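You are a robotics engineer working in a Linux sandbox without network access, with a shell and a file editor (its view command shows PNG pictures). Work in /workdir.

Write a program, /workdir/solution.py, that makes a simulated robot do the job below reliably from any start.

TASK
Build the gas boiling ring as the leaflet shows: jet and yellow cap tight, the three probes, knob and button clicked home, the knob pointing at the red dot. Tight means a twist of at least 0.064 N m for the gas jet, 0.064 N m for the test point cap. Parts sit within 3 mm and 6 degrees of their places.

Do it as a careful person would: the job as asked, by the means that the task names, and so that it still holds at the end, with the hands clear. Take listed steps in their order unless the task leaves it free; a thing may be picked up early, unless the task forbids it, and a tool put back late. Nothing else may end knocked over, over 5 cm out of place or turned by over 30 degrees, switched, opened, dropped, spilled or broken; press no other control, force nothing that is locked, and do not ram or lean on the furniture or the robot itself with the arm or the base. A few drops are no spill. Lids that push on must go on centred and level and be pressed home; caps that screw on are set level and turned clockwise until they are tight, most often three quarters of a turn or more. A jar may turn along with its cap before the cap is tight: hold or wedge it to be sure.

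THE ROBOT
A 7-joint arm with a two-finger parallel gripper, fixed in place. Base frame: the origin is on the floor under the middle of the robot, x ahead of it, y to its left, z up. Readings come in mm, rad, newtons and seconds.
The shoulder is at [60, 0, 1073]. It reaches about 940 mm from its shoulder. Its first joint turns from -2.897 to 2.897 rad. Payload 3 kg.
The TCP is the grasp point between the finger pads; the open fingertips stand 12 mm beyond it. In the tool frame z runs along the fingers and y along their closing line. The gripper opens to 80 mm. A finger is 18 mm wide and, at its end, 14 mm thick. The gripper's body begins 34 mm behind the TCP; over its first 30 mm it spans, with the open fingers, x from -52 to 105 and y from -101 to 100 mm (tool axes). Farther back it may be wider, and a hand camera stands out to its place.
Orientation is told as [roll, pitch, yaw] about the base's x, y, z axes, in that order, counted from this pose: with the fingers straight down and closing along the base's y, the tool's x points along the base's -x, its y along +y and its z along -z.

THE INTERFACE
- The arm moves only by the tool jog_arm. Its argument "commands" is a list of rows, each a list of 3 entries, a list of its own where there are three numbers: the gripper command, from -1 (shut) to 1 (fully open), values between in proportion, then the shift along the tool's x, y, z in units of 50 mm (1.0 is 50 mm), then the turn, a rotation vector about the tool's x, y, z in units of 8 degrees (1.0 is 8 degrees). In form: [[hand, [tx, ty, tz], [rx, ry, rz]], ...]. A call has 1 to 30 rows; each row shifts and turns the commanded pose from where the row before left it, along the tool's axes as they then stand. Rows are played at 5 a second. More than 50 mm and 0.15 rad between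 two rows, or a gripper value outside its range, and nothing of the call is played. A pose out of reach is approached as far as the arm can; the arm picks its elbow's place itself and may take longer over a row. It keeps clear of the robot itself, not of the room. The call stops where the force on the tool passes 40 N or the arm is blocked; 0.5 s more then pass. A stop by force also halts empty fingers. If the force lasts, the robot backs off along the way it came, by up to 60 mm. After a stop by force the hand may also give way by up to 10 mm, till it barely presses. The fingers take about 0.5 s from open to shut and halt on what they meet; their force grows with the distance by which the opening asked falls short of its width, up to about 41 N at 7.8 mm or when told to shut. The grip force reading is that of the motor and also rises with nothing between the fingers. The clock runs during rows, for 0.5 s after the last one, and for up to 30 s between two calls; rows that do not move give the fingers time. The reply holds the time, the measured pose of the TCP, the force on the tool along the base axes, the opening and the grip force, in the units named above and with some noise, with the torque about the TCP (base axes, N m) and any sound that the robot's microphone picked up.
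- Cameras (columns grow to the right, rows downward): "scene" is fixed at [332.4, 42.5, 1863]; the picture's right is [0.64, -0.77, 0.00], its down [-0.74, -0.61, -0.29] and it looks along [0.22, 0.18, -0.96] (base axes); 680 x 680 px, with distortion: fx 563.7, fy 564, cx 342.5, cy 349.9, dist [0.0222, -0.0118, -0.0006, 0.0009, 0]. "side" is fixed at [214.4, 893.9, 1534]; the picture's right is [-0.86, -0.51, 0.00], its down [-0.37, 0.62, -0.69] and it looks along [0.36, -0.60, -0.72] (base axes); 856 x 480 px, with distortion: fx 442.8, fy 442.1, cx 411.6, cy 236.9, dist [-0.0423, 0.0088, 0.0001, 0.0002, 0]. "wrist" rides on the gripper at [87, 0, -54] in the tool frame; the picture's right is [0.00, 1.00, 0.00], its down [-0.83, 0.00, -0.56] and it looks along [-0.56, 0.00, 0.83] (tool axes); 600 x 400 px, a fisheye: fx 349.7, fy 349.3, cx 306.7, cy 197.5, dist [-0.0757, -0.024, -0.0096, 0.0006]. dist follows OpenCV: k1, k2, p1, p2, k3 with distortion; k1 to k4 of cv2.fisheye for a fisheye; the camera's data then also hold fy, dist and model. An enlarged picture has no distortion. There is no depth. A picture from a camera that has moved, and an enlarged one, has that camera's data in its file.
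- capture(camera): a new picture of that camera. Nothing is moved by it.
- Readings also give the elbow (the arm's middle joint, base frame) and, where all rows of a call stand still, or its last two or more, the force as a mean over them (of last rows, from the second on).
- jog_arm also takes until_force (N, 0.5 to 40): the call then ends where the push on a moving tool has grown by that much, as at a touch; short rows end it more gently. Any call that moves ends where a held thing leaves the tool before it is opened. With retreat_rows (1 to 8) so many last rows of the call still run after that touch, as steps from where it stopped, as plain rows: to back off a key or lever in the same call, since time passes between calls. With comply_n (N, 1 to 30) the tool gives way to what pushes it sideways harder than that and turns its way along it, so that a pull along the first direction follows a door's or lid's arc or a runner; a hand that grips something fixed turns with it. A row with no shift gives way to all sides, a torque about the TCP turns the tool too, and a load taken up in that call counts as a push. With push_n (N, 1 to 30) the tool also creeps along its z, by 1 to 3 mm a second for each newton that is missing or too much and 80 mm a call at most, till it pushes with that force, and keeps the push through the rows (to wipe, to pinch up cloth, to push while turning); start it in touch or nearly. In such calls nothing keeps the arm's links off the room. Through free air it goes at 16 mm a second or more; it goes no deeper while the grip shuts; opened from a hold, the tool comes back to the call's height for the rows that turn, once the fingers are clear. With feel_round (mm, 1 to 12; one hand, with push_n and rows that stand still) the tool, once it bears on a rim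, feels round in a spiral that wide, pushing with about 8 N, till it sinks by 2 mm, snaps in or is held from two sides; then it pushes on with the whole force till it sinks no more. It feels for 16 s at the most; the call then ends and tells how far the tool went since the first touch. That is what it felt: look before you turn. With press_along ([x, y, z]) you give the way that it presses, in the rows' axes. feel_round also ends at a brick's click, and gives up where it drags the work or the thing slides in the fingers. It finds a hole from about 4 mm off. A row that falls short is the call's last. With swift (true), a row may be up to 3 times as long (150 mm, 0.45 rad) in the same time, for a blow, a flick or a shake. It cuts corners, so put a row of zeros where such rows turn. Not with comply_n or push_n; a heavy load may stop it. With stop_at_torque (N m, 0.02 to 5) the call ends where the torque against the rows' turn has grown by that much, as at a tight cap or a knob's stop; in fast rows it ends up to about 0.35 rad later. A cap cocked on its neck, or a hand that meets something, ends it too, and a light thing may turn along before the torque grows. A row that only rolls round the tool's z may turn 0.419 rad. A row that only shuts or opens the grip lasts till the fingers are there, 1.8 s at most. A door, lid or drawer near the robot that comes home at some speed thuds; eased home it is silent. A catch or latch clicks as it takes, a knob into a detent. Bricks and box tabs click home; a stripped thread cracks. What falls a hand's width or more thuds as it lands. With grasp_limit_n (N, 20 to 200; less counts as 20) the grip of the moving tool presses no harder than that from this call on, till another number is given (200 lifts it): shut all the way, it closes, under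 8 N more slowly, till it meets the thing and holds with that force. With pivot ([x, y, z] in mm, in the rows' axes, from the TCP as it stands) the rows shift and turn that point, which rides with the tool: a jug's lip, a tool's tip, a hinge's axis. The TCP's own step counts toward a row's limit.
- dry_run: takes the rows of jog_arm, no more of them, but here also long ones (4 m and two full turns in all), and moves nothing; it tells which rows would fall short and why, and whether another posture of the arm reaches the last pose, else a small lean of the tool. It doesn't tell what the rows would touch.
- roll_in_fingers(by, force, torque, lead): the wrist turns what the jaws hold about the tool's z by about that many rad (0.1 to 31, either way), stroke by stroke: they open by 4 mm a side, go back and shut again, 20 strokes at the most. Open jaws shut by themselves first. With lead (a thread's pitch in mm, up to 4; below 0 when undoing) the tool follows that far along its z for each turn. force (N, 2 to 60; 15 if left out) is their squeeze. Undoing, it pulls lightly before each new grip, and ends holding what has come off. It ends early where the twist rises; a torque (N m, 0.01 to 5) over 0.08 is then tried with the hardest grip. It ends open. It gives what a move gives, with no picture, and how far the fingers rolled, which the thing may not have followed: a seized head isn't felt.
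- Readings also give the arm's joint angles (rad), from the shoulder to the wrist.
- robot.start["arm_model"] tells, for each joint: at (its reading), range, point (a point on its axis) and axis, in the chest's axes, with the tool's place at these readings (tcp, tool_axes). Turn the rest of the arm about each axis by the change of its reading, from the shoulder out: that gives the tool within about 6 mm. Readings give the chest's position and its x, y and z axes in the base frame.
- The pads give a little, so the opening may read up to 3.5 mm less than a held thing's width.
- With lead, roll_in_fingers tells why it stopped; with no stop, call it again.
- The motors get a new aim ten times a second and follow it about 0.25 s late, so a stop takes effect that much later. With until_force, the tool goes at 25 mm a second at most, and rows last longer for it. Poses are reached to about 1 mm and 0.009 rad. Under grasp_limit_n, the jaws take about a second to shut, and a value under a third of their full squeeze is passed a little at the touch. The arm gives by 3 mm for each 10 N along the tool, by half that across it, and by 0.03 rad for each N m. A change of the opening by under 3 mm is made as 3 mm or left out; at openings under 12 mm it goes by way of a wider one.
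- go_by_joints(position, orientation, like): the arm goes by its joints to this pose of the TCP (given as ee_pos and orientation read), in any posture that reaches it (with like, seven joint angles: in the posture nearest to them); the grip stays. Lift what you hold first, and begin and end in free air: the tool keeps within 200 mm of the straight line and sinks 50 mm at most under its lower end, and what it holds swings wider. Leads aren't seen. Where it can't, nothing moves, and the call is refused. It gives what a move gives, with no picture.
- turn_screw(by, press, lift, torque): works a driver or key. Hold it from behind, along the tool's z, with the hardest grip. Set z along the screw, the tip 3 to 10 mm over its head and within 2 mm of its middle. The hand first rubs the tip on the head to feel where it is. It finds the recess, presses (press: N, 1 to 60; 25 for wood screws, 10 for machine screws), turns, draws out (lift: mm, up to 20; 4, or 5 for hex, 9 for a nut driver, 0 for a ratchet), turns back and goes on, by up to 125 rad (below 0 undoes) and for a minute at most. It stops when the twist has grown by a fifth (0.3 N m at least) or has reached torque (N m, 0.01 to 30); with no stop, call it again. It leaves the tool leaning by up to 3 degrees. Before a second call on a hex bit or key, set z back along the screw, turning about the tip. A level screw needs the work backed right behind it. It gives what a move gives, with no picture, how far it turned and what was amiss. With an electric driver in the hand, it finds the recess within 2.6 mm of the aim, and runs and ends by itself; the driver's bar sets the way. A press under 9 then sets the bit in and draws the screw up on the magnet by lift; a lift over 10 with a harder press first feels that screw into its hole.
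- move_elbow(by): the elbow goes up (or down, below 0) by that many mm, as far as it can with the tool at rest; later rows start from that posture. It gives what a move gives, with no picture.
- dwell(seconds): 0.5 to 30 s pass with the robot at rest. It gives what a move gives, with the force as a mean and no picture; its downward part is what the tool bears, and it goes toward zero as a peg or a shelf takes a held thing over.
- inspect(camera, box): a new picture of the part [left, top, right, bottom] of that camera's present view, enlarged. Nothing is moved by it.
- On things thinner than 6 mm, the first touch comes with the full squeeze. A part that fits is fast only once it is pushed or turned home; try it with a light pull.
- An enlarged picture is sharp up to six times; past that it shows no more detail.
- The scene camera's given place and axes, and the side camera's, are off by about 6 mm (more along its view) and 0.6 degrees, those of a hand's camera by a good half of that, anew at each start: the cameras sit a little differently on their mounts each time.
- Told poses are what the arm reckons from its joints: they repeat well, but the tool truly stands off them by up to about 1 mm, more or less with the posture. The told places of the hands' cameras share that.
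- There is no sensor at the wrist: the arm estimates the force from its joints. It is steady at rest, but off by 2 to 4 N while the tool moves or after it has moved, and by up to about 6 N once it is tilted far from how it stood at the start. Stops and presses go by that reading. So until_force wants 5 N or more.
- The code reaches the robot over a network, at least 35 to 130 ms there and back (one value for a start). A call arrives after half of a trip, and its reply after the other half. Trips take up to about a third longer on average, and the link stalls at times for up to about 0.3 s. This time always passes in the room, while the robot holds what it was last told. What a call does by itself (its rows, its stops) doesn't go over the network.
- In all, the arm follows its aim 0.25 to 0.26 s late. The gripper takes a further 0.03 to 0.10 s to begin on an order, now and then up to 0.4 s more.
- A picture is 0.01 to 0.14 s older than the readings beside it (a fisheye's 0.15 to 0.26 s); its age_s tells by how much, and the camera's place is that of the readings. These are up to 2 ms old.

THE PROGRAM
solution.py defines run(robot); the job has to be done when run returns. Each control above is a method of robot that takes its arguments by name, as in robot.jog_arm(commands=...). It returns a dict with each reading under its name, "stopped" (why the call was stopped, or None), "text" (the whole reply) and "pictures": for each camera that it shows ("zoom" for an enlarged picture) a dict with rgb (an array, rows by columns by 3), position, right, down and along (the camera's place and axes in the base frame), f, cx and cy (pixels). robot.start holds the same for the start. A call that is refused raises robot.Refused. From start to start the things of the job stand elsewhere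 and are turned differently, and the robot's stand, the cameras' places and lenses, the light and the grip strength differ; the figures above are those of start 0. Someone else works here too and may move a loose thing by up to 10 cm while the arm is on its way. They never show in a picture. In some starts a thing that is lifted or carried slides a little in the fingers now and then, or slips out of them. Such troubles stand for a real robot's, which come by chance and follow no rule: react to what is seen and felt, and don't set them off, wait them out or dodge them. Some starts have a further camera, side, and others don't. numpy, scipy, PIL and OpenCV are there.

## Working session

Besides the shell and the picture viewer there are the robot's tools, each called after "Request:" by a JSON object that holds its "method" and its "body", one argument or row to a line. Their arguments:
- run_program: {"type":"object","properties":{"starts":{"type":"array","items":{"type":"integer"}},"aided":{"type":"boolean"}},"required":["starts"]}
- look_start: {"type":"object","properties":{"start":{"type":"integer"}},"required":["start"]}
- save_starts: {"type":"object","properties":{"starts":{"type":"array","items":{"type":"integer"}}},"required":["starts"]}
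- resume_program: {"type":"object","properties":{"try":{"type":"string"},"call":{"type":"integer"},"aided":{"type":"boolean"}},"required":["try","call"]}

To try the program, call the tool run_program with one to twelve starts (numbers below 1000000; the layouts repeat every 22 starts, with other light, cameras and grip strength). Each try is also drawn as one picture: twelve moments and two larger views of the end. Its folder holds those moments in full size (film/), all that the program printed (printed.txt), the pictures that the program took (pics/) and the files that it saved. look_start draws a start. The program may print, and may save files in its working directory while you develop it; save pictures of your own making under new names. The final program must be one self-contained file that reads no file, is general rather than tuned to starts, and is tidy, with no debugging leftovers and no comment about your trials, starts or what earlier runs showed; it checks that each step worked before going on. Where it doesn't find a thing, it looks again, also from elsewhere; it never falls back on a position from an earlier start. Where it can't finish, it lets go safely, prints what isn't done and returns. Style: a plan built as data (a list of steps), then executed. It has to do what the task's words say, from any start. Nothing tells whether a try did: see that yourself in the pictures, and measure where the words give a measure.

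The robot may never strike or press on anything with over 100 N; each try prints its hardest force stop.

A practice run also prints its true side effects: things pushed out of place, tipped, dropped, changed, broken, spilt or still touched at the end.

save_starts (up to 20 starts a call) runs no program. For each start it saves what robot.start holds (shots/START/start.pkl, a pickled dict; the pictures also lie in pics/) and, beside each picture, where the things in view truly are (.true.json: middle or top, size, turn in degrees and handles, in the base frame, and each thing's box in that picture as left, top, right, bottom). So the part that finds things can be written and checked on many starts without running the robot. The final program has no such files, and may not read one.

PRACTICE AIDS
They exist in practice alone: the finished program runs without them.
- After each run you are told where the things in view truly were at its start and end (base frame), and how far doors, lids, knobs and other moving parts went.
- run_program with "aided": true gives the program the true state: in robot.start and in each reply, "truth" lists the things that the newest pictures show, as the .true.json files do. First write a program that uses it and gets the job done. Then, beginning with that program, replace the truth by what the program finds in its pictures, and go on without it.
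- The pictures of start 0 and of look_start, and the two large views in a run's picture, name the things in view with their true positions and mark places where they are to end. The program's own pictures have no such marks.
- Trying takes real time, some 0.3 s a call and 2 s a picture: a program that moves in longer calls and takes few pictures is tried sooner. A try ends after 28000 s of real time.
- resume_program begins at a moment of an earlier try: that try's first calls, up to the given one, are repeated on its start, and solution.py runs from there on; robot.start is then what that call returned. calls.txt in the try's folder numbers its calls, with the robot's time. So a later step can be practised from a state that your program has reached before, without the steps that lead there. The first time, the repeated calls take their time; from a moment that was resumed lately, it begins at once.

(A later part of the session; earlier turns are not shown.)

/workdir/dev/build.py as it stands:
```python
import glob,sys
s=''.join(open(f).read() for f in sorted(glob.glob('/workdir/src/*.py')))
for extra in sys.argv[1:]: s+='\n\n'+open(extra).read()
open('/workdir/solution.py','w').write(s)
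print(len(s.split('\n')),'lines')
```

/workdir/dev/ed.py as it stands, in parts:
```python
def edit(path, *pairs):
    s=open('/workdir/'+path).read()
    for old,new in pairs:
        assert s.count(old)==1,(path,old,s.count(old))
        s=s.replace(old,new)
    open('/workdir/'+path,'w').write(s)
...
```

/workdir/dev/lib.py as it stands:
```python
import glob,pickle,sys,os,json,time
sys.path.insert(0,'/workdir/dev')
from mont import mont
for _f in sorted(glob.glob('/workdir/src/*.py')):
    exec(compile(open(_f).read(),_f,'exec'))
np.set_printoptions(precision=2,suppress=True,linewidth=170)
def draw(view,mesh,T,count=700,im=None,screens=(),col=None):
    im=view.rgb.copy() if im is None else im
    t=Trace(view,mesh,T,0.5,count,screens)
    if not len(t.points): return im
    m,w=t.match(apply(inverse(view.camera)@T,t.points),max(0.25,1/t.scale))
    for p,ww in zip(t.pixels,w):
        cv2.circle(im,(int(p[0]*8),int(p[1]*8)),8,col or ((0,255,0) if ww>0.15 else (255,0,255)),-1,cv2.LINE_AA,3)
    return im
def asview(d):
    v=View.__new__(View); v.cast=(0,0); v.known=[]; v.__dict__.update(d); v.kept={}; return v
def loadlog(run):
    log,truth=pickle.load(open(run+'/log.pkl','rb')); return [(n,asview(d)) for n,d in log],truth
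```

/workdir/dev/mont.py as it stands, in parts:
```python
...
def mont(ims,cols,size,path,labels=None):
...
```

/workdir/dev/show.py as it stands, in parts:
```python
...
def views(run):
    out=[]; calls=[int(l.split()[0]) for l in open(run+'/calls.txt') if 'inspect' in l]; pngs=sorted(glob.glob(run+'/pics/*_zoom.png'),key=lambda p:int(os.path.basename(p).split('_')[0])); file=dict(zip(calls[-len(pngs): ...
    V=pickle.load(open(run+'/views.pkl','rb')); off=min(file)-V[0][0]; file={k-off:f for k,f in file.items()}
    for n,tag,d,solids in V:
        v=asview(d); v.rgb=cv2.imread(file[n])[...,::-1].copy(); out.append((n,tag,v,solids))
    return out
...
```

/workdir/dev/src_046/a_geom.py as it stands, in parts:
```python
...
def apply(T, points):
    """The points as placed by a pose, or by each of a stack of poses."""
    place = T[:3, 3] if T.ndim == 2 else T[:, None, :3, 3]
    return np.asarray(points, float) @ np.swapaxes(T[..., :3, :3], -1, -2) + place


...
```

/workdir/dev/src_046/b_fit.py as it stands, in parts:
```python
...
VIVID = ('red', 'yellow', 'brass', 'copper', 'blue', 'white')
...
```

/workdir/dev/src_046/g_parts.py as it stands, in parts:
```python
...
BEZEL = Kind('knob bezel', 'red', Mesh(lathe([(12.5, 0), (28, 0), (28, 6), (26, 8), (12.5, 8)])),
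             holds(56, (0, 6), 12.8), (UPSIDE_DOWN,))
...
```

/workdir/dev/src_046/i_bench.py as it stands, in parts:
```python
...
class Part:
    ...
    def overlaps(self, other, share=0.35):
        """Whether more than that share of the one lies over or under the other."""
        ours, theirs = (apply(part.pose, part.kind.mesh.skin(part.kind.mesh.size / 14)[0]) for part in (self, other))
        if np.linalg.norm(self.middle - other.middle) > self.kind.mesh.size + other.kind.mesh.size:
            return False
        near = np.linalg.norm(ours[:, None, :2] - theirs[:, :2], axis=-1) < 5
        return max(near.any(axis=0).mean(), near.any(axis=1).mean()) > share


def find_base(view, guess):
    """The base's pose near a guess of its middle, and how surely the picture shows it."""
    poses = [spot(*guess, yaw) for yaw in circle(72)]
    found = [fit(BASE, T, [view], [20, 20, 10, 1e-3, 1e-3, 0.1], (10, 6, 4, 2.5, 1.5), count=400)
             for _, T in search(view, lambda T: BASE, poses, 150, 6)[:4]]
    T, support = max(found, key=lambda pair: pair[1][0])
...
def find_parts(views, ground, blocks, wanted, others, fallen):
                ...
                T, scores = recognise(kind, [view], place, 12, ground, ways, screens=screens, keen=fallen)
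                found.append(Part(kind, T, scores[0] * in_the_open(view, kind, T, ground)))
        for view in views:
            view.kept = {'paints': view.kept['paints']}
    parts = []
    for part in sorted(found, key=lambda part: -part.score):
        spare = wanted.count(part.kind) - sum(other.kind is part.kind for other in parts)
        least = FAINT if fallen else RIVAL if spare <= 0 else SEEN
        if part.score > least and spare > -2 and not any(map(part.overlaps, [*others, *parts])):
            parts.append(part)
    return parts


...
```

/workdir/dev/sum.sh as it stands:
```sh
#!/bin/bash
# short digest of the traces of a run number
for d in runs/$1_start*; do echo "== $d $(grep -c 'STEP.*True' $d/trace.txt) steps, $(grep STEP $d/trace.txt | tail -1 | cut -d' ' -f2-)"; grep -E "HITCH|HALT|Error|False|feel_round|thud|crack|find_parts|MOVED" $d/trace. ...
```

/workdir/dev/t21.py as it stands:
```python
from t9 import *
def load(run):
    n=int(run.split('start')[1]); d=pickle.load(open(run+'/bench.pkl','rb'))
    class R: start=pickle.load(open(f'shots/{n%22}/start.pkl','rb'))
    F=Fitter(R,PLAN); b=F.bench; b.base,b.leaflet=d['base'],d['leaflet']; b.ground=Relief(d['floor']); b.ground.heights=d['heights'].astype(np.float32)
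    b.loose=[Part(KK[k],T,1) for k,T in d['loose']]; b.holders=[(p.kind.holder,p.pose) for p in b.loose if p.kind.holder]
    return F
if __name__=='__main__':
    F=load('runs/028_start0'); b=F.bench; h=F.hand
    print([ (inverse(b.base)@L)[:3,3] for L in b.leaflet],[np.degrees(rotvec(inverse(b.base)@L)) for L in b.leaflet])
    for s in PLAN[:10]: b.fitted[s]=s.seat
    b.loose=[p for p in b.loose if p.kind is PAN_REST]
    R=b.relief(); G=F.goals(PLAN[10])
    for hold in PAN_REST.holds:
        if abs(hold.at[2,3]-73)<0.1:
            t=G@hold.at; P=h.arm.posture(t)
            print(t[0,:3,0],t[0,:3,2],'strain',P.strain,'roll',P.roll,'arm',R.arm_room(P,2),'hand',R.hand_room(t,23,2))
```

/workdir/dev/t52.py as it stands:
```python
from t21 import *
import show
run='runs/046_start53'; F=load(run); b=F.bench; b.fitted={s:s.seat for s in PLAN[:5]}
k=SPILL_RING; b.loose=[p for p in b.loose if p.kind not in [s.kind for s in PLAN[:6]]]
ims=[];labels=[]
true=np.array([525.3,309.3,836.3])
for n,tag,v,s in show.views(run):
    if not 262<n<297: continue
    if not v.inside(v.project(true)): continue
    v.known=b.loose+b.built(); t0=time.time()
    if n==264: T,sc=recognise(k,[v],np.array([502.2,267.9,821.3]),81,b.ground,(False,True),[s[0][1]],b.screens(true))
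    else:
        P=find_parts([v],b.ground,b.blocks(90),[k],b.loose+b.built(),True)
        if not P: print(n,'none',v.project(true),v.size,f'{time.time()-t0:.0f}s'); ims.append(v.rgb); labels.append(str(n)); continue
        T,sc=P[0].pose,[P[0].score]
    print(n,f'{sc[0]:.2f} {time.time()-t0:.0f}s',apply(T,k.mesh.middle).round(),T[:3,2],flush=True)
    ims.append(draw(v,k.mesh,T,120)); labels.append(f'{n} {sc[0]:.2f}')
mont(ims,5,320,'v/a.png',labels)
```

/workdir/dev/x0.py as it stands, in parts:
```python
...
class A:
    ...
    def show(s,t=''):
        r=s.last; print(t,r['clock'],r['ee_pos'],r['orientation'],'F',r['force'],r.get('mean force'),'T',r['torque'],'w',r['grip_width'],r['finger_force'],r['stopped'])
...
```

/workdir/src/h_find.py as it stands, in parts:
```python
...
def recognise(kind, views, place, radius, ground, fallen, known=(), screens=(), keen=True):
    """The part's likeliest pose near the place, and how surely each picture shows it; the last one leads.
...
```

```bash
cd /workdir; grep -n "VIVID =" src/*.py; python - <<'E'
import sys; sys.path.insert(0,'dev')
from ed import *
edit('src/i_bench.py',
("""        return max(near.any(axis=0).mean(), near.any(axis=1).mean()) > share
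""","""        return max(near.any(axis=0).mean(), near.any(axis=1).mean()) > share

    def echoes(self, other):
        \"\"\"Whether it may be just the other part, seen again and mistaken.\"\"\"
        ours, theirs = self.kind, other.kind
        unlike = ours.mesh.size > 1.8 * theirs.mesh.size or ours.paint in VIVID and theirs.paint == 'black'
        return (ours.paint == theirs.paint or not unlike) and self.overlaps(other)
"""),
("not any(map(part.overlaps, [*others, *parts]))","not any(map(part.echoes, [*others, *parts]))"))
E
sed -i 's/if not 262<n<297: continue/if n not in (266,277,281,283): continue/' dev/t52.py; OMP_NUM_THREADS=1 python dev/t52.py & sed -n 1,40p dev/t34.py; wait
```

```text
src/b_fit.py:5:VIVID = ('red', 'yellow', 'brass', 'copper', 'blue', 'white')
# regression: single-view recognition from the logged pose, on doubtful views
from t21 import *
import show,re
for run in sys.argv[1:]:
    F=load(run); b=F.bench; b.holders=[(m,spot(*T[:3,3],heading(T[:,0]))) for m,T in b.holders]
    sc={int(m[1]):float(m[2]) for m in re.finditer(r'\[(\d+)\]   refine .*? True ([\d.]+)',open(run+'/trace.txt').read())}
    for n,tag,v,s in show.views(run):
        if tag!='refine' or not 0<sc.get(n,0)<0.45: continue
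        k=KK[s[0][0]]; p=Part(k,s[0][1],0.5); t0=time.time()
        scr=[e for e in b.screens(p.middle,p) if e[0] in (REST_HOLDER,PROBE_HOLDER)]
        T,ss=recognise(k,[v],p.middle,20,b.ground,(False,True),[p.pose],scr)
        d=apply(T,k.mesh.middle)-p.middle; a=np.degrees(angle_between(T[:3,2],p.pose[:3,2]))
        print(run[5:],n,k.name,f'{sc[n]:.2f}->{ss[0]:.2f} {time.time()-t0:.0f}s',d,f'{a:.0f}','<<<<' if np.linalg.norm(d)>4 or a>10 else '',flush=True)
266 0.43 48s [525. 310. 836.] [-0.11 -0.05  0.99]
277 0.34 49s [526. 308. 837.] [-0.11 -0.05  0.99]
281 0.46 43s [525. 308. 837.] [-0.11 -0.05  0.99]
283 0.43 51s [525. 309. 835.] [-0.11 -0.05  0.99]
```

```bash
cd /workdir; python dev/build.py dev/trace.py; rm -rf dev/src_047; cp -r src dev/src_047
```

```text
2452 lines
```

Request:
{"method": "run_program", "body": {
  "starts": [58,59,60,61,62,63,64,65]
}}

```text
start 58: the program ran to its end; ended at 1319 s after 574 calls; force stops 0; side effects: none; picture: runs/047_start58/film.png
truly, at the start (base frame, mm): gas boiling ring middle [610.0, 244.0, 788.0], turned -86.0 degrees; spill ring middle [664.0, 553.0, 757.0], turned -123.0 degrees; burner body middle [452.0, 662.0, 770.0], turned 93.0 degrees; flame ring middle [433.0, 566.0, 756.0], turned 153.0 degrees; burner cap middle [459.0, 456.0, 756.0], turned 82.0 degrees; pan rest middle [688.0, 40.0, 787.0], turned -4.0 degrees; pan rest middle [684.0, -20.0, 787.0], turned -4.0 degrees; pan rest middle [680.0, -80.0, 787.0], turned -4.0 degrees; pan rest middle [676.0, -140.0, 787.0], turned -4.0 degrees; knob bezel middle [423.0, -20.0, 749.0], turned 82.0 degrees; gas jet middle [634.0, -248.0, 747.0], turned 27.0 degrees; igniter middle [586.0, -14.0, 774.0], turned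 -94.0 degrees; thermocouple middle [582.0, -69.0, 776.0], turned -94.0 degrees; pilot burner middle [589.0, 41.0, 773.0], turned -94.0 degrees; gas knob middle [502.0, -10.0, 762.0], turned -103.0 degrees; spark button middle [526.0, -91.0, 756.0], turned -94.0 degrees
truly, at the end (base frame, mm): gas boiling ring middle [610.0, 243.0, 788.0], turned -85.0 degrees; spill ring middle [624.0, 244.0, 819.0], turned -23.0 degrees; burner body middle [624.0, 244.0, 832.0], turned 64.0 degrees; flame ring middle [624.0, 244.0, 856.0], turned 38.0 degrees; burner cap middle [624.0, 243.0, 868.0], turned 62.0 degrees; pan rest middle [683.0, 194.0, 849.0], turned -40.0 degrees; pan rest middle [675.0, 304.0, 849.0], turned 50.0 degrees; pan rest middle [565.0, 295.0, 849.0], turned 140.0 degrees; pan rest middle [574.0, 186.0, 849.0], turned -130.0 degrees; knob bezel middle [488.0, 233.0, 814.0], turned -138.0 degrees; gas jet middle [625.0, 245.0, 832.0], turned 2.0 degrees; igniter middle [621.0, 288.0, 837.0], turned 174.0 degrees; thermocouple middle [581.0, 241.0, 838.0], turned 14.0 degrees; pilot burner middle [628.0, 201.0, 835.0], turned 19.0 degrees; gas knob middle [488.0, 234.0, 833.0], turned -84.0 degrees; spark button middle [494.0, 154.0, 822.0], turned -19.0 degrees
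gas jet: the gas jet is not seen in the fingers
pan rest 3: the arm was stopped: stopped in row 5: the held thing left the tool; the commanded pose is now the measured one
The boiling ring is built.

start 59: the program ran to its end; ended at 1173 s after 535 calls; force stops 1, the hardest at 40 N; side effects: none; picture: runs/047_start59/film.png
truly, at the start (base frame, mm): gas boiling ring middle [555.0, 290.0, 788.0], turned -90.0 degrees; spill ring middle [575.0, 621.0, 757.0], turned 177.0 degrees; burner body middle [384.0, 732.0, 766.0], turned 168.0 degrees; flame ring middle [394.0, 580.0, 757.0], turned -123.0 degrees; burner cap middle [418.0, 475.0, 756.0], turned 103.0 degrees; pan rest middle [654.0, 87.0, 787.0], turned -1.0 degrees; pan rest middle [653.0, 27.0, 787.0], turned -1.0 degrees; pan rest middle [652.0, -33.0, 787.0], turned -1.0 degrees; pan rest middle [651.0, -93.0, 787.0], turned -1.0 degrees; knob bezel middle [396.0, 65.0, 750.0], turned 51.0 degrees; gas jet middle [600.0, -173.0, 747.0], turned 159.0 degrees; igniter middle [555.0, 29.0, 774.0], turned -91.0 degrees; thermocouple middle [554.0, -26.0, 776.0], turned -91.0 degrees; pilot burner middle [556.0, 84.0, 773.0], turned -91.0 degrees; gas knob middle [396.0, -15.0, 760.0], turned 68.0 degrees; spark button middle [498.0, -50.0, 756.0], turned -91.0 degrees
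truly, at the end (base frame, mm): gas boiling ring middle [555.0, 290.0, 788.0], turned -90.0 degrees; spill ring middle [571.0, 290.0, 819.0], turned -93.0 degrees; burner body middle [571.0, 289.0, 832.0], turned 143.0 degrees; flame ring middle [570.0, 290.0, 856.0], turned 169.0 degrees; burner cap middle [571.0, 290.0, 868.0], turned -152.0 degrees; pan rest middle [625.0, 235.0, 849.0], turned -45.0 degrees; pan rest middle [625.0, 345.0, 849.0], turned 45.0 degrees; pan rest middle [515.0, 344.0, 849.0], turned 135.0 degrees; pan rest middle [515.0, 235.0, 849.0], turned -135.0 degrees; knob bezel middle [433.0, 290.0, 814.0], turned -177.0 degrees; gas jet middle [570.0, 290.0, 832.0], turned -166.0 degrees; igniter middle [570.0, 334.0, 837.0], turned 175.0 degrees; thermocouple middle [526.0, 290.0, 838.0], turned -168.0 degrees; pilot burner middle [570.0, 246.0, 835.0], turned 14.0 degrees; gas knob middle [433.0, 289.0, 833.0], turned -90.0 degrees; spark button middle [433.0, 209.0, 822.0], turned 167.0 degrees
The boiling ring is built.

start 60: the program ran to its end; ended at 1139 s after 544 calls; force stops 0; side effects: none; picture: runs/047_start60/film.png
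truly, at the start (base frame, mm): gas boiling ring middle [347.0, 549.0, 788.0], turned -40.0 degrees; spill ring middle [121.0, 755.0, 757.0], turned 50.0 degrees; burner body middle [-103.0, 736.0, 770.0], turned -60.0 degrees; flame ring middle [7.0, 666.0, 757.0], turned -37.0 degrees; burner cap middle [50.0, 540.0, 749.0], turned -157.0 degrees; pan rest middle [547.0, 438.0, 787.0], turned 47.0 degrees; pan rest middle [590.0, 397.0, 787.0], turned 47.0 degrees; pan rest middle [634.0, 356.0, 787.0], turned 47.0 degrees; pan rest middle [677.0, 315.0, 787.0], turned 47.0 degrees; knob bezel middle [398.0, 316.0, 752.0], turned -10.0 degrees; gas jet middle [640.0, 160.0, 747.0], turned -150.0 degrees; igniter middle [523.0, 326.0, 774.0], turned -43.0 degrees; thermocouple middle [563.0, 288.0, 776.0], turned -43.0 degrees; pilot burner middle [483.0, 363.0, 773.0], turned -43.0 degrees; gas knob middle [484.0, 252.0, 762.0], turned -18.0 degrees; spark button middle [543.0, 231.0, 756.0], turned -43.0 degrees
truly, at the end (base frame, mm): gas boiling ring middle [346.0, 548.0, 788.0], turned -40.0 degrees; spill ring middle [355.0, 560.0, 819.0], turned 146.0 degrees; burner body middle [355.0, 560.0, 832.0], turned -99.0 degrees; flame ring middle [355.0, 559.0, 856.0], turned -71.0 degrees; burner cap middle [354.0, 559.0, 868.0], turned -100.0 degrees; pan rest middle [433.0, 566.0, 849.0], turned 5.0 degrees; pan rest middle [349.0, 637.0, 849.0], turned 95.0 degrees; pan rest middle [279.0, 553.0, 849.0], turned -175.0 degrees; pan rest middle [362.0, 482.0, 849.0], turned -85.0 degrees; knob bezel middle [267.0, 455.0, 814.0], turned -52.0 degrees; gas jet middle [356.0, 560.0, 832.0], turned -99.0 degrees; igniter middle [322.0, 588.0, 837.0], turned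 -15.0 degrees; thermocouple middle [327.0, 526.0, 838.0], turned -147.0 degrees; pilot burner middle [389.0, 531.0, 835.0], turned 61.0 degrees; gas knob middle [268.0, 455.0, 833.0], turned -41.0 degrees; spark button middle [329.0, 403.0, 822.0], turned -74.0 degrees
The boiling ring is built.

start 61: the program ran to its end; ended at 1324 s after 584 calls; force stops 0; side effects: none; picture: runs/047_start61/film.png
truly, at the start (base frame, mm): gas boiling ring middle [577.0, 197.0, 788.0], turned -84.0 degrees; spill ring middle [613.0, 473.0, 757.0], turned -120.0 degrees; burner body middle [533.0, 654.0, 766.0], turned 61.0 degrees; flame ring middle [430.0, 552.0, 757.0], turned -119.0 degrees; burner cap middle [413.0, 435.0, 756.0], turned -172.0 degrees; pan rest middle [638.0, -25.0, 787.0], turned 0.0 degrees; pan rest middle [638.0, -85.0, 787.0], turned 0.0 degrees; pan rest middle [638.0, -145.0, 787.0], turned 0.0 degrees; pan rest middle [638.0, -205.0, 787.0], turned 0.0 degrees; knob bezel middle [370.0, -233.0, 749.0], turned 115.0 degrees; gas jet middle [505.0, -284.0, 747.0], turned -136.0 degrees; igniter middle [540.0, -85.0, 774.0], turned -90.0 degrees; thermocouple middle [540.0, -140.0, 776.0], turned -90.0 degrees; pilot burner middle [540.0, -30.0, 773.0], turned -90.0 degrees; gas knob middle [450.0, -34.0, 762.0], turned -175.0 degrees; spark button middle [485.0, -165.0, 756.0], turned -90.0 degrees
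truly, at the end (base frame, mm): gas boiling ring middle [577.0, 198.0, 788.0], turned -83.0 degrees; spill ring middle [593.0, 200.0, 819.0], turned 115.0 degrees; burner body middle [593.0, 200.0, 832.0], turned 136.0 degrees; flame ring middle [593.0, 199.0, 856.0], turned -97.0 degrees; burner cap middle [593.0, 200.0, 868.0], turned 149.0 degrees; pan rest middle [653.0, 151.0, 849.0], turned -38.0 degrees; pan rest middle [641.0, 260.0, 849.0], turned 52.0 degrees; pan rest middle [531.0, 248.0, 849.0], turned 142.0 degrees; pan rest middle [544.0, 139.0, 849.0], turned -128.0 degrees; knob bezel middle [456.0, 184.0, 814.0], turned 132.0 degrees; gas jet middle [592.0, 199.0, 832.0], turned -66.0 degrees; igniter middle [587.0, 243.0, 837.0], turned -26.0 degrees; thermocouple middle [548.0, 194.0, 838.0], turned 170.0 degrees; pilot burner middle [597.0, 156.0, 835.0], turned 12.0 degrees; gas knob middle [456.0, 184.0, 833.0], turned -84.0 degrees; spark button middle [465.0, 104.0, 822.0], turned -160.0 degrees
pan rest 1: the arm was stopped: stopped in row 3: the held thing left the tool; the commanded pose is now the measured one
pan rest 4: go_by_joints was refused: it found no way there; nothing moved
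The boiling ring is built.

start 62: the program ran to its end; ended at 1140 s after 526 calls; force stops 0; side effects: none; picture: runs/047_start62/film.png
truly, at the start (base frame, mm): gas boiling ring middle [598.0, -258.0, 788.0], turned -135.0 degrees; spill ring middle [843.0, -72.0, 757.0], turned -135.0 degrees; burner body middle [909.0, 110.0, 762.0], turned -57.0 degrees; flame ring middle [694.0, 92.0, 754.0], turned 41.0 degrees; burner cap middle [597.0, -26.0, 753.0], turned -141.0 degrees; pan rest middle [505.0, -469.0, 787.0], turned -45.0 degrees; pan rest middle [462.0, -512.0, 787.0], turned -45.0 degrees; pan rest middle [420.0, -554.0, 787.0], turned -45.0 degrees; pan rest middle [377.0, -596.0, 787.0], turned -45.0 degrees; knob bezel middle [375.0, -273.0, 750.0], turned -27.0 degrees; gas jet middle [337.0, -605.0, 755.0], turned 136.0 degrees; igniter middle [392.0, -442.0, 774.0], turned -135.0 degrees; thermocouple middle [354.0, -481.0, 776.0], turned -135.0 degrees; pilot burner middle [431.0, -403.0, 773.0], turned -135.0 degrees; gas knob middle [332.0, -406.0, 762.0], turned 82.0 degrees; spark button middle [297.0, -460.0, 756.0], turned -135.0 degrees
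truly, at the end (base frame, mm): gas boiling ring middle [597.0, -258.0, 788.0], turned -135.0 degrees; spill ring middle [608.0, -268.0, 819.0], turned -41.0 degrees; burner body middle [608.0, -268.0, 832.0], turned 32.0 degrees; flame ring middle [607.0, -268.0, 856.0], turned -79.0 degrees; burner cap middle [608.0, -269.0, 868.0], turned 144.0 degrees; pan rest middle [607.0, -346.0, 849.0], turned -90.0 degrees; pan rest middle [685.0, -269.0, 849.0], turned 0.0 degrees; pan rest middle [607.0, -191.0, 849.0], turned 90.0 degrees; pan rest middle [530.0, -269.0, 849.0], turned 180.0 degrees; knob bezel middle [511.0, -171.0, 814.0], turned -133.0 degrees; gas jet middle [607.0, -269.0, 832.0], turned 134.0 degrees; igniter middle [639.0, -238.0, 837.0], turned 131.0 degrees; thermocouple middle [576.0, -238.0, 838.0], turned -78.0 degrees; pilot burner middle [576.0, -300.0, 835.0], turned -42.0 degrees; gas knob middle [511.0, -172.0, 833.0], turned -134.0 degrees; spark button middle [454.0, -228.0, 822.0], turned -70.0 degrees
The boiling ring is built.

start 63: the program ran to its end; ended at 1322 s after 573 calls; force stops 0; side effects: none; picture: runs/047_start63/film.png
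truly, at the start (base frame, mm): gas boiling ring middle [641.0, 227.0, 788.0], turned 87.0 degrees; spill ring middle [696.0, 518.0, 757.0], turned -97.0 degrees; burner body middle [543.0, 678.0, 767.0], turned -5.0 degrees; flame ring middle [499.0, 529.0, 757.0], turned 123.0 degrees; burner cap middle [502.0, 413.0, 756.0], turned -27.0 degrees; pan rest middle [738.0, 18.0, 787.0], turned 1.0 degrees; pan rest middle [739.0, -42.0, 787.0], turned 1.0 degrees; pan rest middle [741.0, -102.0, 787.0], turned 1.0 degrees; pan rest middle [742.0, -162.0, 787.0], turned 1.0 degrees; knob bezel middle [473.0, 15.0, 749.0], turned -134.0 degrees; gas jet middle [756.0, -248.0, 747.0], turned 17.0 degrees; igniter middle [641.0, -44.0, 774.0], turned -89.0 degrees; thermocouple middle [642.0, -99.0, 776.0], turned -89.0 degrees; pilot burner middle [640.0, 11.0, 773.0], turned -89.0 degrees; gas knob middle [524.0, -94.0, 762.0], turned -168.0 degrees; spark button middle [588.0, -125.0, 756.0], turned -89.0 degrees
truly, at the end (base frame, mm): gas boiling ring middle [641.0, 227.0, 788.0], turned 87.0 degrees; spill ring middle [625.0, 228.0, 819.0], turned -149.0 degrees; burner body middle [625.0, 228.0, 832.0], turned -114.0 degrees; flame ring middle [624.0, 228.0, 856.0], turned 35.0 degrees; burner cap middle [625.0, 228.0, 868.0], turned -46.0 degrees; pan rest middle [574.0, 286.0, 849.0], turned 132.0 degrees; pan rest middle [568.0, 176.0, 849.0], turned -138.0 degrees; pan rest middle [677.0, 170.0, 849.0], turned -48.0 degrees; pan rest middle [683.0, 280.0, 849.0], turned 42.0 degrees; knob bezel middle [763.0, 220.0, 814.0], turned 44.0 degrees; gas jet middle [626.0, 228.0, 832.0], turned -4.0 degrees; igniter middle [623.0, 184.0, 837.0], turned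 170.0 degrees; thermocouple middle [670.0, 226.0, 838.0], turned -54.0 degrees; pilot burner middle [628.0, 272.0, 835.0], turned 20.0 degrees; gas knob middle [763.0, 221.0, 833.0], turned 88.0 degrees; spark button middle [767.0, 301.0, 822.0], turned -26.0 degrees
gas jet: the arm does not reach the place
The boiling ring is built.

start 64: the program ran to its end; ended at 1155 s after 541 calls; force stops 0; side effects: none; picture: runs/047_start64/film.png
truly, at the start (base frame, mm): gas boiling ring middle [587.0, 222.0, 788.0], turned -87.0 degrees; spill ring middle [633.0, 491.0, 757.0], turned 13.0 degrees; burner body middle [438.0, 598.0, 770.0], turned -171.0 degrees; flame ring middle [437.0, 506.0, 757.0], turned 9.0 degrees; burner cap middle [419.0, 421.0, 753.0], turned -46.0 degrees; pan rest middle [688.0, 25.0, 787.0], turned 0.0 degrees; pan rest middle [688.0, -35.0, 787.0], turned 0.0 degrees; pan rest middle [688.0, -95.0, 787.0], turned 0.0 degrees; pan rest middle [688.0, -155.0, 787.0], turned 0.0 degrees; knob bezel middle [432.0, -228.0, 744.0], turned -148.0 degrees; gas jet middle [621.0, -222.0, 747.0], turned -98.0 degrees; igniter middle [590.0, -35.0, 774.0], turned -90.0 degrees; thermocouple middle [590.0, -90.0, 776.0], turned -90.0 degrees; pilot burner middle [590.0, 20.0, 773.0], turned -90.0 degrees; gas knob middle [426.0, -100.0, 759.0], turned -54.0 degrees; spark button middle [535.0, -115.0, 756.0], turned -90.0 degrees
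truly, at the end (base frame, mm): gas boiling ring middle [586.0, 221.0, 788.0], turned -87.0 degrees; spill ring middle [601.0, 222.0, 819.0], turned -120.0 degrees; burner body middle [601.0, 222.0, 832.0], turned -50.0 degrees; flame ring middle [601.0, 222.0, 856.0], turned -128.0 degrees; burner cap middle [601.0, 222.0, 868.0], turned -160.0 degrees; pan rest middle [659.0, 170.0, 849.0], turned -42.0 degrees; pan rest middle [653.0, 280.0, 849.0], turned 48.0 degrees; pan rest middle [543.0, 273.0, 849.0], turned 138.0 degrees; pan rest middle [549.0, 164.0, 849.0], turned -132.0 degrees; knob bezel middle [465.0, 215.0, 814.0], turned -165.0 degrees; gas jet middle [601.0, 222.0, 832.0], turned -177.0 degrees; igniter middle [599.0, 266.0, 837.0], turned -177.0 degrees; thermocouple middle [557.0, 220.0, 838.0], turned 177.0 degrees; pilot burner middle [604.0, 178.0, 835.0], turned 14.0 degrees; gas knob middle [465.0, 214.0, 833.0], turned -88.0 degrees; spark button middle [469.0, 134.0, 822.0], turned -20.0 degrees
burner body: the arm was stopped: stopped in row 7: the held thing left the tool; the commanded pose is now the measured one
The boiling ring is built.

start 65: the program ran to its end; ended at 1191 s after 515 calls; force stops 0; side effects: none; picture: runs/047_start65/film.png
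truly, at the start (base frame, mm): gas boiling ring middle [566.0, 250.0, 788.0], turned -94.0 degrees; spill ring middle [587.0, 557.0, 757.0], turned -93.0 degrees; burner body middle [363.0, 599.0, 766.0], turned 115.0 degrees; flame ring middle [435.0, 566.0, 757.0], turned -93.0 degrees; burner cap middle [390.0, 477.0, 756.0], turned -5.0 degrees; pan rest middle [654.0, 33.0, 787.0], turned -4.0 degrees; pan rest middle [649.0, -26.0, 787.0], turned -4.0 degrees; pan rest middle [645.0, -86.0, 787.0], turned -4.0 degrees; pan rest middle [641.0, -146.0, 787.0], turned -4.0 degrees; knob bezel middle [378.0, -235.0, 744.0], turned 78.0 degrees; gas jet middle [478.0, -216.0, 747.0], turned 150.0 degrees; igniter middle [551.0, -19.0, 774.0], turned -94.0 degrees; thermocouple middle [547.0, -74.0, 776.0], turned -94.0 degrees; pilot burner middle [555.0, 36.0, 773.0], turned -94.0 degrees; gas knob middle [407.0, -72.0, 762.0], turned -169.0 degrees; spark button middle [491.0, -95.0, 756.0], turned -94.0 degrees
truly, at the end (base frame, mm): gas boiling ring middle [566.0, 250.0, 788.0], turned -94.0 degrees; spill ring middle [582.0, 250.0, 819.0], turned 14.0 degrees; burner body middle [581.0, 249.0, 832.0], turned -20.0 degrees; flame ring middle [582.0, 249.0, 856.0], turned -97.0 degrees; burner cap middle [582.0, 250.0, 868.0], turned -26.0 degrees; pan rest middle [631.0, 190.0, 849.0], turned -49.0 degrees; pan rest middle [640.0, 299.0, 849.0], turned 41.0 degrees; pan rest middle [531.0, 308.0, 849.0], turned 131.0 degrees; pan rest middle [522.0, 198.0, 849.0], turned -139.0 degrees; knob bezel middle [445.0, 259.0, 814.0], turned 165.0 degrees; gas jet middle [581.0, 249.0, 832.0], turned -110.0 degrees; igniter middle [584.0, 293.0, 837.0],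 turned 169.0 degrees; thermocouple middle [537.0, 252.0, 838.0], turned 11.0 degrees; pilot burner middle [578.0, 205.0, 835.0], turned 176.0 degrees; gas knob middle [444.0, 259.0, 833.0], turned -93.0 degrees; spark button middle [438.0, 180.0, 822.0], turned 30.0 degrees
gas jet: the gas jet is no longer where it was seen
The boiling ring is built.
```

```bash
cd /workdir; dev/sum.sh 047 30 150 | grep -v "feel_round\|find_parts"; grep -n -B6 -A6 "stopped in row.*force" runs/047_start59/trace.txt | cut -c1-220 | head -40
```

```text
== runs/047_start58 16 steps, STEP spark button True clock 1311 real 2836
[45]   HALT [607.7 152.8 810.4] [0. 0. 1.]
[51]   HALT [607.7 152.8 810.4] [0. 0. 1.]
[65] HITCH the gas jet is not seen in the fingers
[421] HITCH the arm was stopped: stopped in row 5: the held thing left the tool; the commanded pose is now the measured one
== runs/047_start59 16 steps, STEP spark button True clock 1166 real 2107
[31]   HALT [561.9 211.4 818.8] [-0. -1.  0.]
== runs/047_start60 16 steps, STEP spark button True clock 1131 real 1935
[36]   HALT [408.4 481.8 810.4] [0. 0. 1.]
== runs/047_start61 16 steps, STEP spark button True clock 1317 real 2207
[328] HITCH the arm was stopped: stopped in row 3: the held thing left the tool; the commanded pose is now the measured one
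[334]   HALT [499.2 434.6 753.9] [-0.7  0.7  0. ]
[452] HITCH go_by_joints was refused: it found no way there; nothing moved
[477]   HALT [428.2 437.6 781.6] [ 1.  -0.   0.3]
== runs/047_start62 16 steps, STEP spark button True clock 1134 real 1949
[35]   HALT [ 533.7 -307.7  818.4] [-0.7 -0.7  0. ]
== runs/047_start63 16 steps, STEP spark button True clock 1317 real 2546
[42]   HALT [598.5 149.  818.8] [-0. -1.  0.]
[45]   refine gas jet False 0.51 at [ 755.5 -248.3  747.6] tilt 89
[89] HITCH the arm does not reach the place
== runs/047_start64 16 steps, STEP spark button True clock 1149 real 1961
[32]   HALT [582.5 140.8 818.5] [-0. -1.  0.]
[252] HITCH the arm was stopped: stopped in row 7: the held thing left the tool; the commanded pose is now the measured one
== runs/047_start65 16 steps, STEP spark button True clock 1185 real 2049
[28]   HALT [562.7 330.7 818.5] [0. 1. 0.]
[31]   refine gas jet False 0.50 at [ 477.1 -215.7  747.4] tilt 91
[33]   refine gas jet False 0.50 at [ 477.1 -215.7  747.4] tilt 91
[33] HITCH the gas jet is no longer where it was seen
[37]   refine gas jet False 0.50 at [ 477.1 -215.7  747.4] tilt 91
60-[97]   grasp 17.0/18 gap 16 skew 0.0 [-0.3 -0.1 15.3]
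61-[101]   gauge [-0.3  0.2 -0.5] [-0.3 -0.   0. ] 0.40 0.41 n10 at [432.9 371.  856.6] tilt 0
62-[101]      base 0.51 [ 0.6  0.4 -0.3]
63-[105]   lower 0.3 [0.6 0.8] F [-1.7, 1.6, 1.3]
64-[106]   gauge [-0.2 -0.   0.1] [-0. -0.  0.] 0.44 0.46 n10 at [434.3 372.1 836.5] tilt 0
65-[106]      base 0.48 [ 0.1 -0.2  0. ]
66:[109]     jog_arm {'until_force': 7.0} [432.6, 370.3, 833.4] F [-0.9, 1.6, 0.2] w 17.0 ['stopped in row 6: the force on the tool passed its limit at 40 N (the readings are from after the stop)']
67-[109]   lower 5.3 [-1.1  0.3] F [-0.9, 1.6, 0.2]
68-[109]   offered [-0.3 -1.1  3.3]
69-[114]      base 0.51 [-0.1  0.4 -0. ]
70-[119]   lower 0.4 [-0.2  0.8] F [-1.8, 0.0, -0.7]
71-[120]     roll_in_fingers {} [433.2, 369.8, 830.0] F [-1.0, 0.8, -1.4] w 27.8 ['stopped: the twist at the wrist rose to the torque asked for']
72-[121]     roll_in_fingers {} [433.1, 369.8, 830.0] F [-0.2, 1.7, 0.0] w 26.9 ['stopped: the twist at the wrist rose to the torque asked for']
```

```bash
cd /workdir; grep -n -B14 -A12 "go_by_joints was refused" runs/047_start61/trace.txt | cut -c1-260; ls runs/047_start59 runs/047_start59/film
```

```text
269-[433]   lower 2.4 [ 0.2 -0.6] F [-1.0, -5.2, -1.1]
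270-[433]   offered [-0.4  0.6  0.4]
271-[436]      base 0.57 [ 0.1 -0.1  0.3]
272-[436]   seat pan rest 3 [ 0.2  0.  -3.3] [-0.  -0.5  0.1] 0.46
273-[436] STEP pan rest 3 True clock 1041 real 1778
274-[438]   refine pan rest True 0.52 at [ 633.8 -214.9  786.3] tilt 3
275-[438]   plan cost 1.9 at [ 0.  0. 73.] hold lean 25 tool x [-0.9 -0.   0.4] z [-0.4  0.  -0.9]
276-[441]   refine pan rest True 0.42 at [ 632.4 -216.6  787.9] tilt 3
277-[441]   plan cost 1.9 at [ 0. -0. 73.] hold lean 25 tool x [-0.9 -0.   0.4] z [-0.4  0.  -0.9]
278-[446]   lower 0.3 [-0.4 -0.3] F [0.1, -2.6, -0.7]
279-[447]   grasp 14.1/14 gap 16 skew 0.0 [-31.5   1.   66.4]
280-[450]     move_elbow {} [525.0, 113.9, 934.7] F [-1.3, -3.6, -2.9] w 14.1 []
281-[451]   gauge [-0.9 -0.1  0.5] [ 0.4 -0.  -0.9] 0.44 0.53 n10 at [544.7 140.  900.8] tilt 0
282-[451]      base 0.44 [-1.8 -1.2  0.1]
283:[452] HITCH go_by_joints was refused: it found no way there; nothing moved
284-[453]   RECOVERED True
285-[455]     move_elbow {} [405.5, 418.9, 840.5] F [0.5, -4.2, -4.5] w 14.1 []
286-[457]   gauge [-0.2  0.   0.3] [ 0. -0. -0.] 0.54 0.56 n10 at [404.  452.2 807.3] tilt 1
287-[459]     move_elbow {} [522.6, 114.1, 936.2] F [-1.7, -2.4, -3.3] w 14.1 []
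288-[461]   gauge [ 0.  -0.   0.3] [-0. -0.  0.] 0.48 0.52 n10 at [543.7 138.6 901. ] tilt 0
289-[461]      base 0.47 [-0.2  0.   0.2]
290-[463]     move_elbow {} [522.8, 112.4, 925.4] F [0.4, -3.3, -3.9] w 14.1 []
291-[466]   lower -0.0 [1.  0.1] F [0.4, -3.9, -1.8]
292-[467]   gauge [0. 0. 0.] [-0. -0. -0.] 0.47 0.52 n10 at [544.2 138.8 881.1] tilt 0
293-[467]      base 0.46 [0.1 0.1 0.4]
294-[471]   lower 1.3 [ 0.6 -0.5] F [-1.2, -5.9, 2.5]
295-[471]   offered [ 0.1  1.  -0.7]
runs/047_start59:
bench.pkl
calls.txt
film
film.png
pics
printed.txt
solution.py
trace.txt
views.pkl

runs/047_start59/film:
00_0s.png
01_32s.png
02_58s.png
03_135s.png
04_169s.png
05_213s.png
06_344s.png
07_495s.png
08_612s.png
09_754s.png
10_936s.png
11_1173s.png
```

```bash
cd /workdir; sed -n '/STEP pan rest 3/,/STEP knob bezel/p' runs/047_start61/trace.txt | cut -c1-200 | tail -48; echo; sed -n '1,/STEP gas jet/p' runs/047_start65/trace.txt | cut -c1-170 | tail -42 | head -28; python dev/show.py runs/047_start65 28,31,33,35,37,39 3 420
```

```text
[441]   plan cost 1.9 at [ 0. -0. 73.] hold lean 25 tool x [-0.9 -0.   0.4] z [-0.4  0.  -0.9]
[446]   lower 0.3 [-0.4 -0.3] F [0.1, -2.6, -0.7]
[447]   grasp 14.1/14 gap 16 skew 0.0 [-31.5   1.   66.4]
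[450]     move_elbow {} [525.0, 113.9, 934.7] F [-1.3, -3.6, -2.9] w 14.1 []
[451]   gauge [-0.9 -0.1  0.5] [ 0.4 -0.  -0.9] 0.44 0.53 n10 at [544.7 140.  900.8] tilt 0
[451]      base 0.44 [-1.8 -1.2  0.1]
[452] HITCH go_by_joints was refused: it found no way there; nothing moved
[453]   RECOVERED True
[455]     move_elbow {} [405.5, 418.9, 840.5] F [0.5, -4.2, -4.5] w 14.1 []
[457]   gauge [-0.2  0.   0.3] [ 0. -0. -0.] 0.54 0.56 n10 at [404.  452.2 807.3] tilt 1
[459]     move_elbow {} [522.6, 114.1, 936.2] F [-1.7, -2.4, -3.3] w 14.1 []
[461]   gauge [ 0.  -0.   0.3] [-0. -0.  0.] 0.48 0.52 n10 at [543.7 138.6 901. ] tilt 0
[461]      base 0.47 [-0.2  0.   0.2]
[463]     move_elbow {} [522.8, 112.4, 925.4] F [0.4, -3.3, -3.9] w 14.1 []
[466]   lower -0.0 [1.  0.1] F [0.4, -3.9, -1.8]
[467]   gauge [0. 0. 0.] [-0. -0. -0.] 0.47 0.52 n10 at [544.2 138.8 881.1] tilt 0
[467]      base 0.46 [0.1 0.1 0.4]
[471]   lower 1.3 [ 0.6 -0.5] F [-1.2, -5.9, 2.5]
[471]   offered [ 0.1  1.  -0.7]
[474]      base 0.49 [ 0.1 -0.1  0.3]
[474]   seat pan rest 4 [ 1.   0.6 -1.9] [ 0.9 -1.5  0.1] 0.43
[474] STEP pan rest 4 True clock 1108 real 1905
[476]     move_elbow {} [372.7, -229.4, 882.7] F [-1.5, -3.6, -1.2] w 22.9 []
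[477]   refine knob bezel True 0.46 at [ 366.6 -235.1  747.1] tilt 169
[477]   plan none
[477]   HALT [428.2 437.6 781.6] [ 1.  -0.   0.3]
[477]   plan cost 22.5 at [ 1.5 -0.  -4.4] hold lean 145 tool x [ 0.9 -0.  -0.4] z [-0.4  0.  -0.9]
[480]     move_elbow {} [386.1, -234.1, 806.3] F [-1.1, -3.8, -2.3] w 22.9 []
[482]   refine knob bezel True 0.37 at [ 366.4 -234.3  747.4] tilt 172
[482]   plan none
[484]     go_by_joints {} [400.0, -245.6, 1073.1] F [-1.3, -4.4, -1.9] w 74.0 []
[486]   refine knob bezel True 0.51 at [ 366.3 -235.4  749.3] tilt 10
[486]   plan cost 3.4 at [ 0.   0.  14.3] hold lean 15 tool x [-0.9  0.5  0.1] z [-0.   0.1 -1. ]
[489]   refine knob bezel True 0.49 at [ 365.7 -235.7  749. ] tilt 10
[489]   plan cost 3.0 at [ 0.   0.  12.8] hold lean 0 tool x [-1.   0.3 -0.2] z [ 0.2  0.  -1. ]
[494]   lower -0.0 [0.1 0.3] F [0.0, -4.8, 1.2]
[495]   grasp 54.8/56 gap 16 skew 0.0 [ 0.2  0.1 12.8]
[499]   gauge [-0.4  0.  -0.2] [ 0.1 -0.   0. ] 0.43 0.43 n10 at [456.5 183.1 847.7] tilt 0
[499]      base 0.40 [0.8 0.5 0.5]
[504]   lower 0.4 [ 0.3 -0.3] F [0.1, -4.8, -0.3]
[505]   gauge [ 0.1 -0.1  0.1] [ 0.2 -0.   0. ] 0.38 0.42 n10 at [456.5 183.4 827.6] tilt 0
[505]      base 0.40 [-0.8  0.3  1. ]
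[509]     jog_arm {'until_force': 7.0} [455.8, 183.9, 823.1] F [-4.1, -5.5, 7.3] w 54.8 ['stopped in row 5: touch']
[509]   lower 2.0 [0.3 0. ] F [-4.1, -5.5, 7.3]
[509]   offered [0.  0.4 0. ]
[512]      base 0.44 [ 0.8 -0.3  0.4]
[512]   seat knob bezel [-0.6  0.3 -0.3] [0.2 0.  2.4] 0.52
[512] STEP knob bezel True clock 1198 real 2014

[26]       burner body 0.56 at [364.1 598.  766.4] tilt 14
[26]       pan rest 0.54 at [641.4 -85.6 787.8] tilt 1
[26]       pilot burner 0.54 at [552.9  37.4 772.3] tilt 0
[26]       knob bezel 0.53 at [ 379.2 -238.5  743.3] tilt 1
[26]       test point cap 0.51 at [ 525.1 -239.5  746.6] tilt 2
[26]       gas knob 0.48 at [405.9 -74.5 761. ] tilt 1
[26]       igniter 0.45 at [550.  -17.6 773.7] tilt 2
[26]       gas jet 0.42 at [ 481.7 -214.5  747.7] tilt 90
[26]       thermocouple 0.41 at [545.6 -74.7 775.3] tilt 0
[28]   refine gas jet True 0.50 at [ 477.1 -215.7  747.4] tilt 91
[28]   plan none
[28]   HALT [562.7 330.7 818.5] [0. 1. 0.]
[28]   plan cost 6.9 at [-8.5 -0.   9. ] hold lean 50 tool x [-0.4 -0.7  0.7] z [-0.3 -0.6 -0.7]
[31]   refine gas jet False 0.50 at [ 477.1 -215.7  747.4] tilt 91
[33]   refine gas jet False 0.50 at [ 477.1 -215.7  747.4] tilt 91
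[33] HITCH the gas jet is no longer where it was seen
[35]   RECOVERED False
[35]   REVIEWED ['gas jet', 'test point cap', 'igniter']
[37]   refine gas jet False 0.50 at [ 477.1 -215.7  747.4] tilt 91
[39] find_parts 8s wanted 1 found 1
[39]       gas jet 0.43 at [ 437.  -271.2  747.5] tilt 92
[41]   refine gas jet True 0.67 at [ 437.5 -270.9  747.9] tilt 90
[41]   plan cost 7.9 at [-8.5  0.  16.5] hold lean 40 tool x [-0.4 -0.5  0.8] z [-0.5 -0.6 -0.6]
[44]   refine gas jet True 0.56 at [ 437.4 -270.7  747.8] tilt 90
[44]   plan cost 7.9 at [-8.5  0.  16.5] hold lean 40 tool x [-0.4 -0.5  0.8] z [-0.5 -0.6 -0.6]
[49]   lower 0.1 [ 0.5 -0.3] F [0.8, 0.9, 1.1]
[50]   grasp 15.7/16 gap 16 skew 0.0 [ 4.   0.5 18.3]
[54]   gauge [ 0.4 -0.3  0.8] [ 0.1 -0.  -0.1] 0.46 0.49 n30 at [581.  249.5 864.6] tilt 0
```

```bash
cd /workdir; grep -n "bezel" runs/047_start61/trace.txt | head -4; cat > dev/t56.py <<'E'
from t21 import *
import show
run='runs/047_start61'; F=load(run); b=F.bench; k=BEZEL
p=[p for p in b.loose if p.kind is k][0]; ims=[];labels=[]
for n,tag,v,s in show.views(run):
    if n not in (477,482,486): continue
    for ways,known in (((False,),[p.pose]),((True,),[]),((False,True),[p.pose])):
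        T,sc=recognise(k,[v],p.middle,20,b.ground,ways,known,[])
        print(n,ways,sc,apply(T,k.mesh.middle),T[:3,2]); ims.append(draw(v,k.mesh,T,120)); labels.append(f'{n} {sc[0]:.2f}')
mont(ims,3,400,'v/a.png',labels)
E
OMP_NUM_THREADS=1 python dev/t56.py
```

```text
13:[28]       knob bezel 0.50 at [ 372.3 -232.7  750.8] tilt 13
300:[477]   refine knob bezel True 0.46 at [ 366.6 -235.1  747.1] tilt 169
305:[482]   refine knob bezel True 0.37 at [ 366.4 -234.3  747.4] tilt 172
308:[486]   refine knob bezel True 0.51 at [ 366.3 -235.4  749.3] tilt 10Traceback (most recent call last):
  File "/workdir/dev/t56.py", line 5, in <module>
    for n,tag,v,s in show.views(run):
                     ~~~~~~~~~~^^^^^
  File "/workdir/dev/show.py", line 7, in views
    v=asview(d); v.rgb=cv2.imread(file[n])[...,::-1].copy(); out.append((n,tag,v,solids))
                                  ~~~~^^^
KeyError: 457
```

```bash
cd /workdir; grep -n -E "^(45[0-9]|47[5-9]|48[0-7]) " runs/047_start61/calls.txt | cut -c1-100; cat > /tmp/fix.py <<'E'
import re
s=open('/workdir/dev/show.py').read()
old=s[s.index("    V=pickle.load"):s.index("    for n,tag,d,solids in V:")]
new="""    V=pickle.load(open(run+'/views.pkl','rb')); nums=sorted({v[0] for v in V}); off=min(file)-V[0][0]; keys=sorted(file); f2={}
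    for n in nums:
        while n+off not in file and n+off<keys[-1]: off+=1
        f2[n]=file.get(n+off)
    file=f2
"""
open('/workdir/dev/show.py','w').write(s.replace(old,new))
E
python /tmp/fix.py; OMP_NUM_THREADS=1 python dev/t56.py
```

```text
450:450 1072.3 s move_elbow
451:451 1072.4 s inspect
452:452 1075.1 s jog_arm
453:453 1076.2 s dwell
454:454 1077.6 s jog_arm
455:455 1082.1 s jog_arm
456:456 1083.5 s move_elbow
457:457 1084.6 s jog_arm
458:458 1084.7 s inspect
459:459 1088.5 s jog_arm
475:475 1108.4 s inspect
476:476 1112.7 s jog_arm
477:477 1113.7 s move_elbow
478:478 1113.8 s inspect
479:479 1127.6 s jog_arm
480:480 1131.7 s jog_arm
481:481 1133.6 s move_elbow
482:482 1135.2 s jog_arm
483:483 1135.2 s inspect
484:484 1142.9 s jog_arm
485:485 1149.5 s go_by_joints
486:486 1155.0 s jog_arm
487:487 1155.0 s inspect
477 (False,) [0.43] [ 366.06 -235.3   748.49] [-0.18  0.01  0.98]
477 (True,) [0.46] [ 366.62 -235.09  747.17] [ 0.18 -0.01 -0.98]
477 (False, True) [0.46] [ 366.62 -235.09  747.17] [ 0.18 -0.01 -0.98]
482 (False,) [0.58] [ 365.95 -234.2   748.64] [-0.18 -0.01  0.98]
482 (True,) [0.4] [ 365.59 -234.23  747.01] [ 0.14  0.01 -0.99]
482 (False, True) [0.58] [ 365.95 -234.2   748.64] [-0.18 -0.01  0.98]
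486 (False,) [0.5] [ 366.42 -235.68  749.73] [-0.18  0.    0.98]
486 (True,) [0.45] [ 366.56 -235.37  747.21] [ 0.17  0.   -0.98]
486 (False, True) [0.5] [ 366.42 -235.68  749.73] [-0.18  0.    0.98]
```

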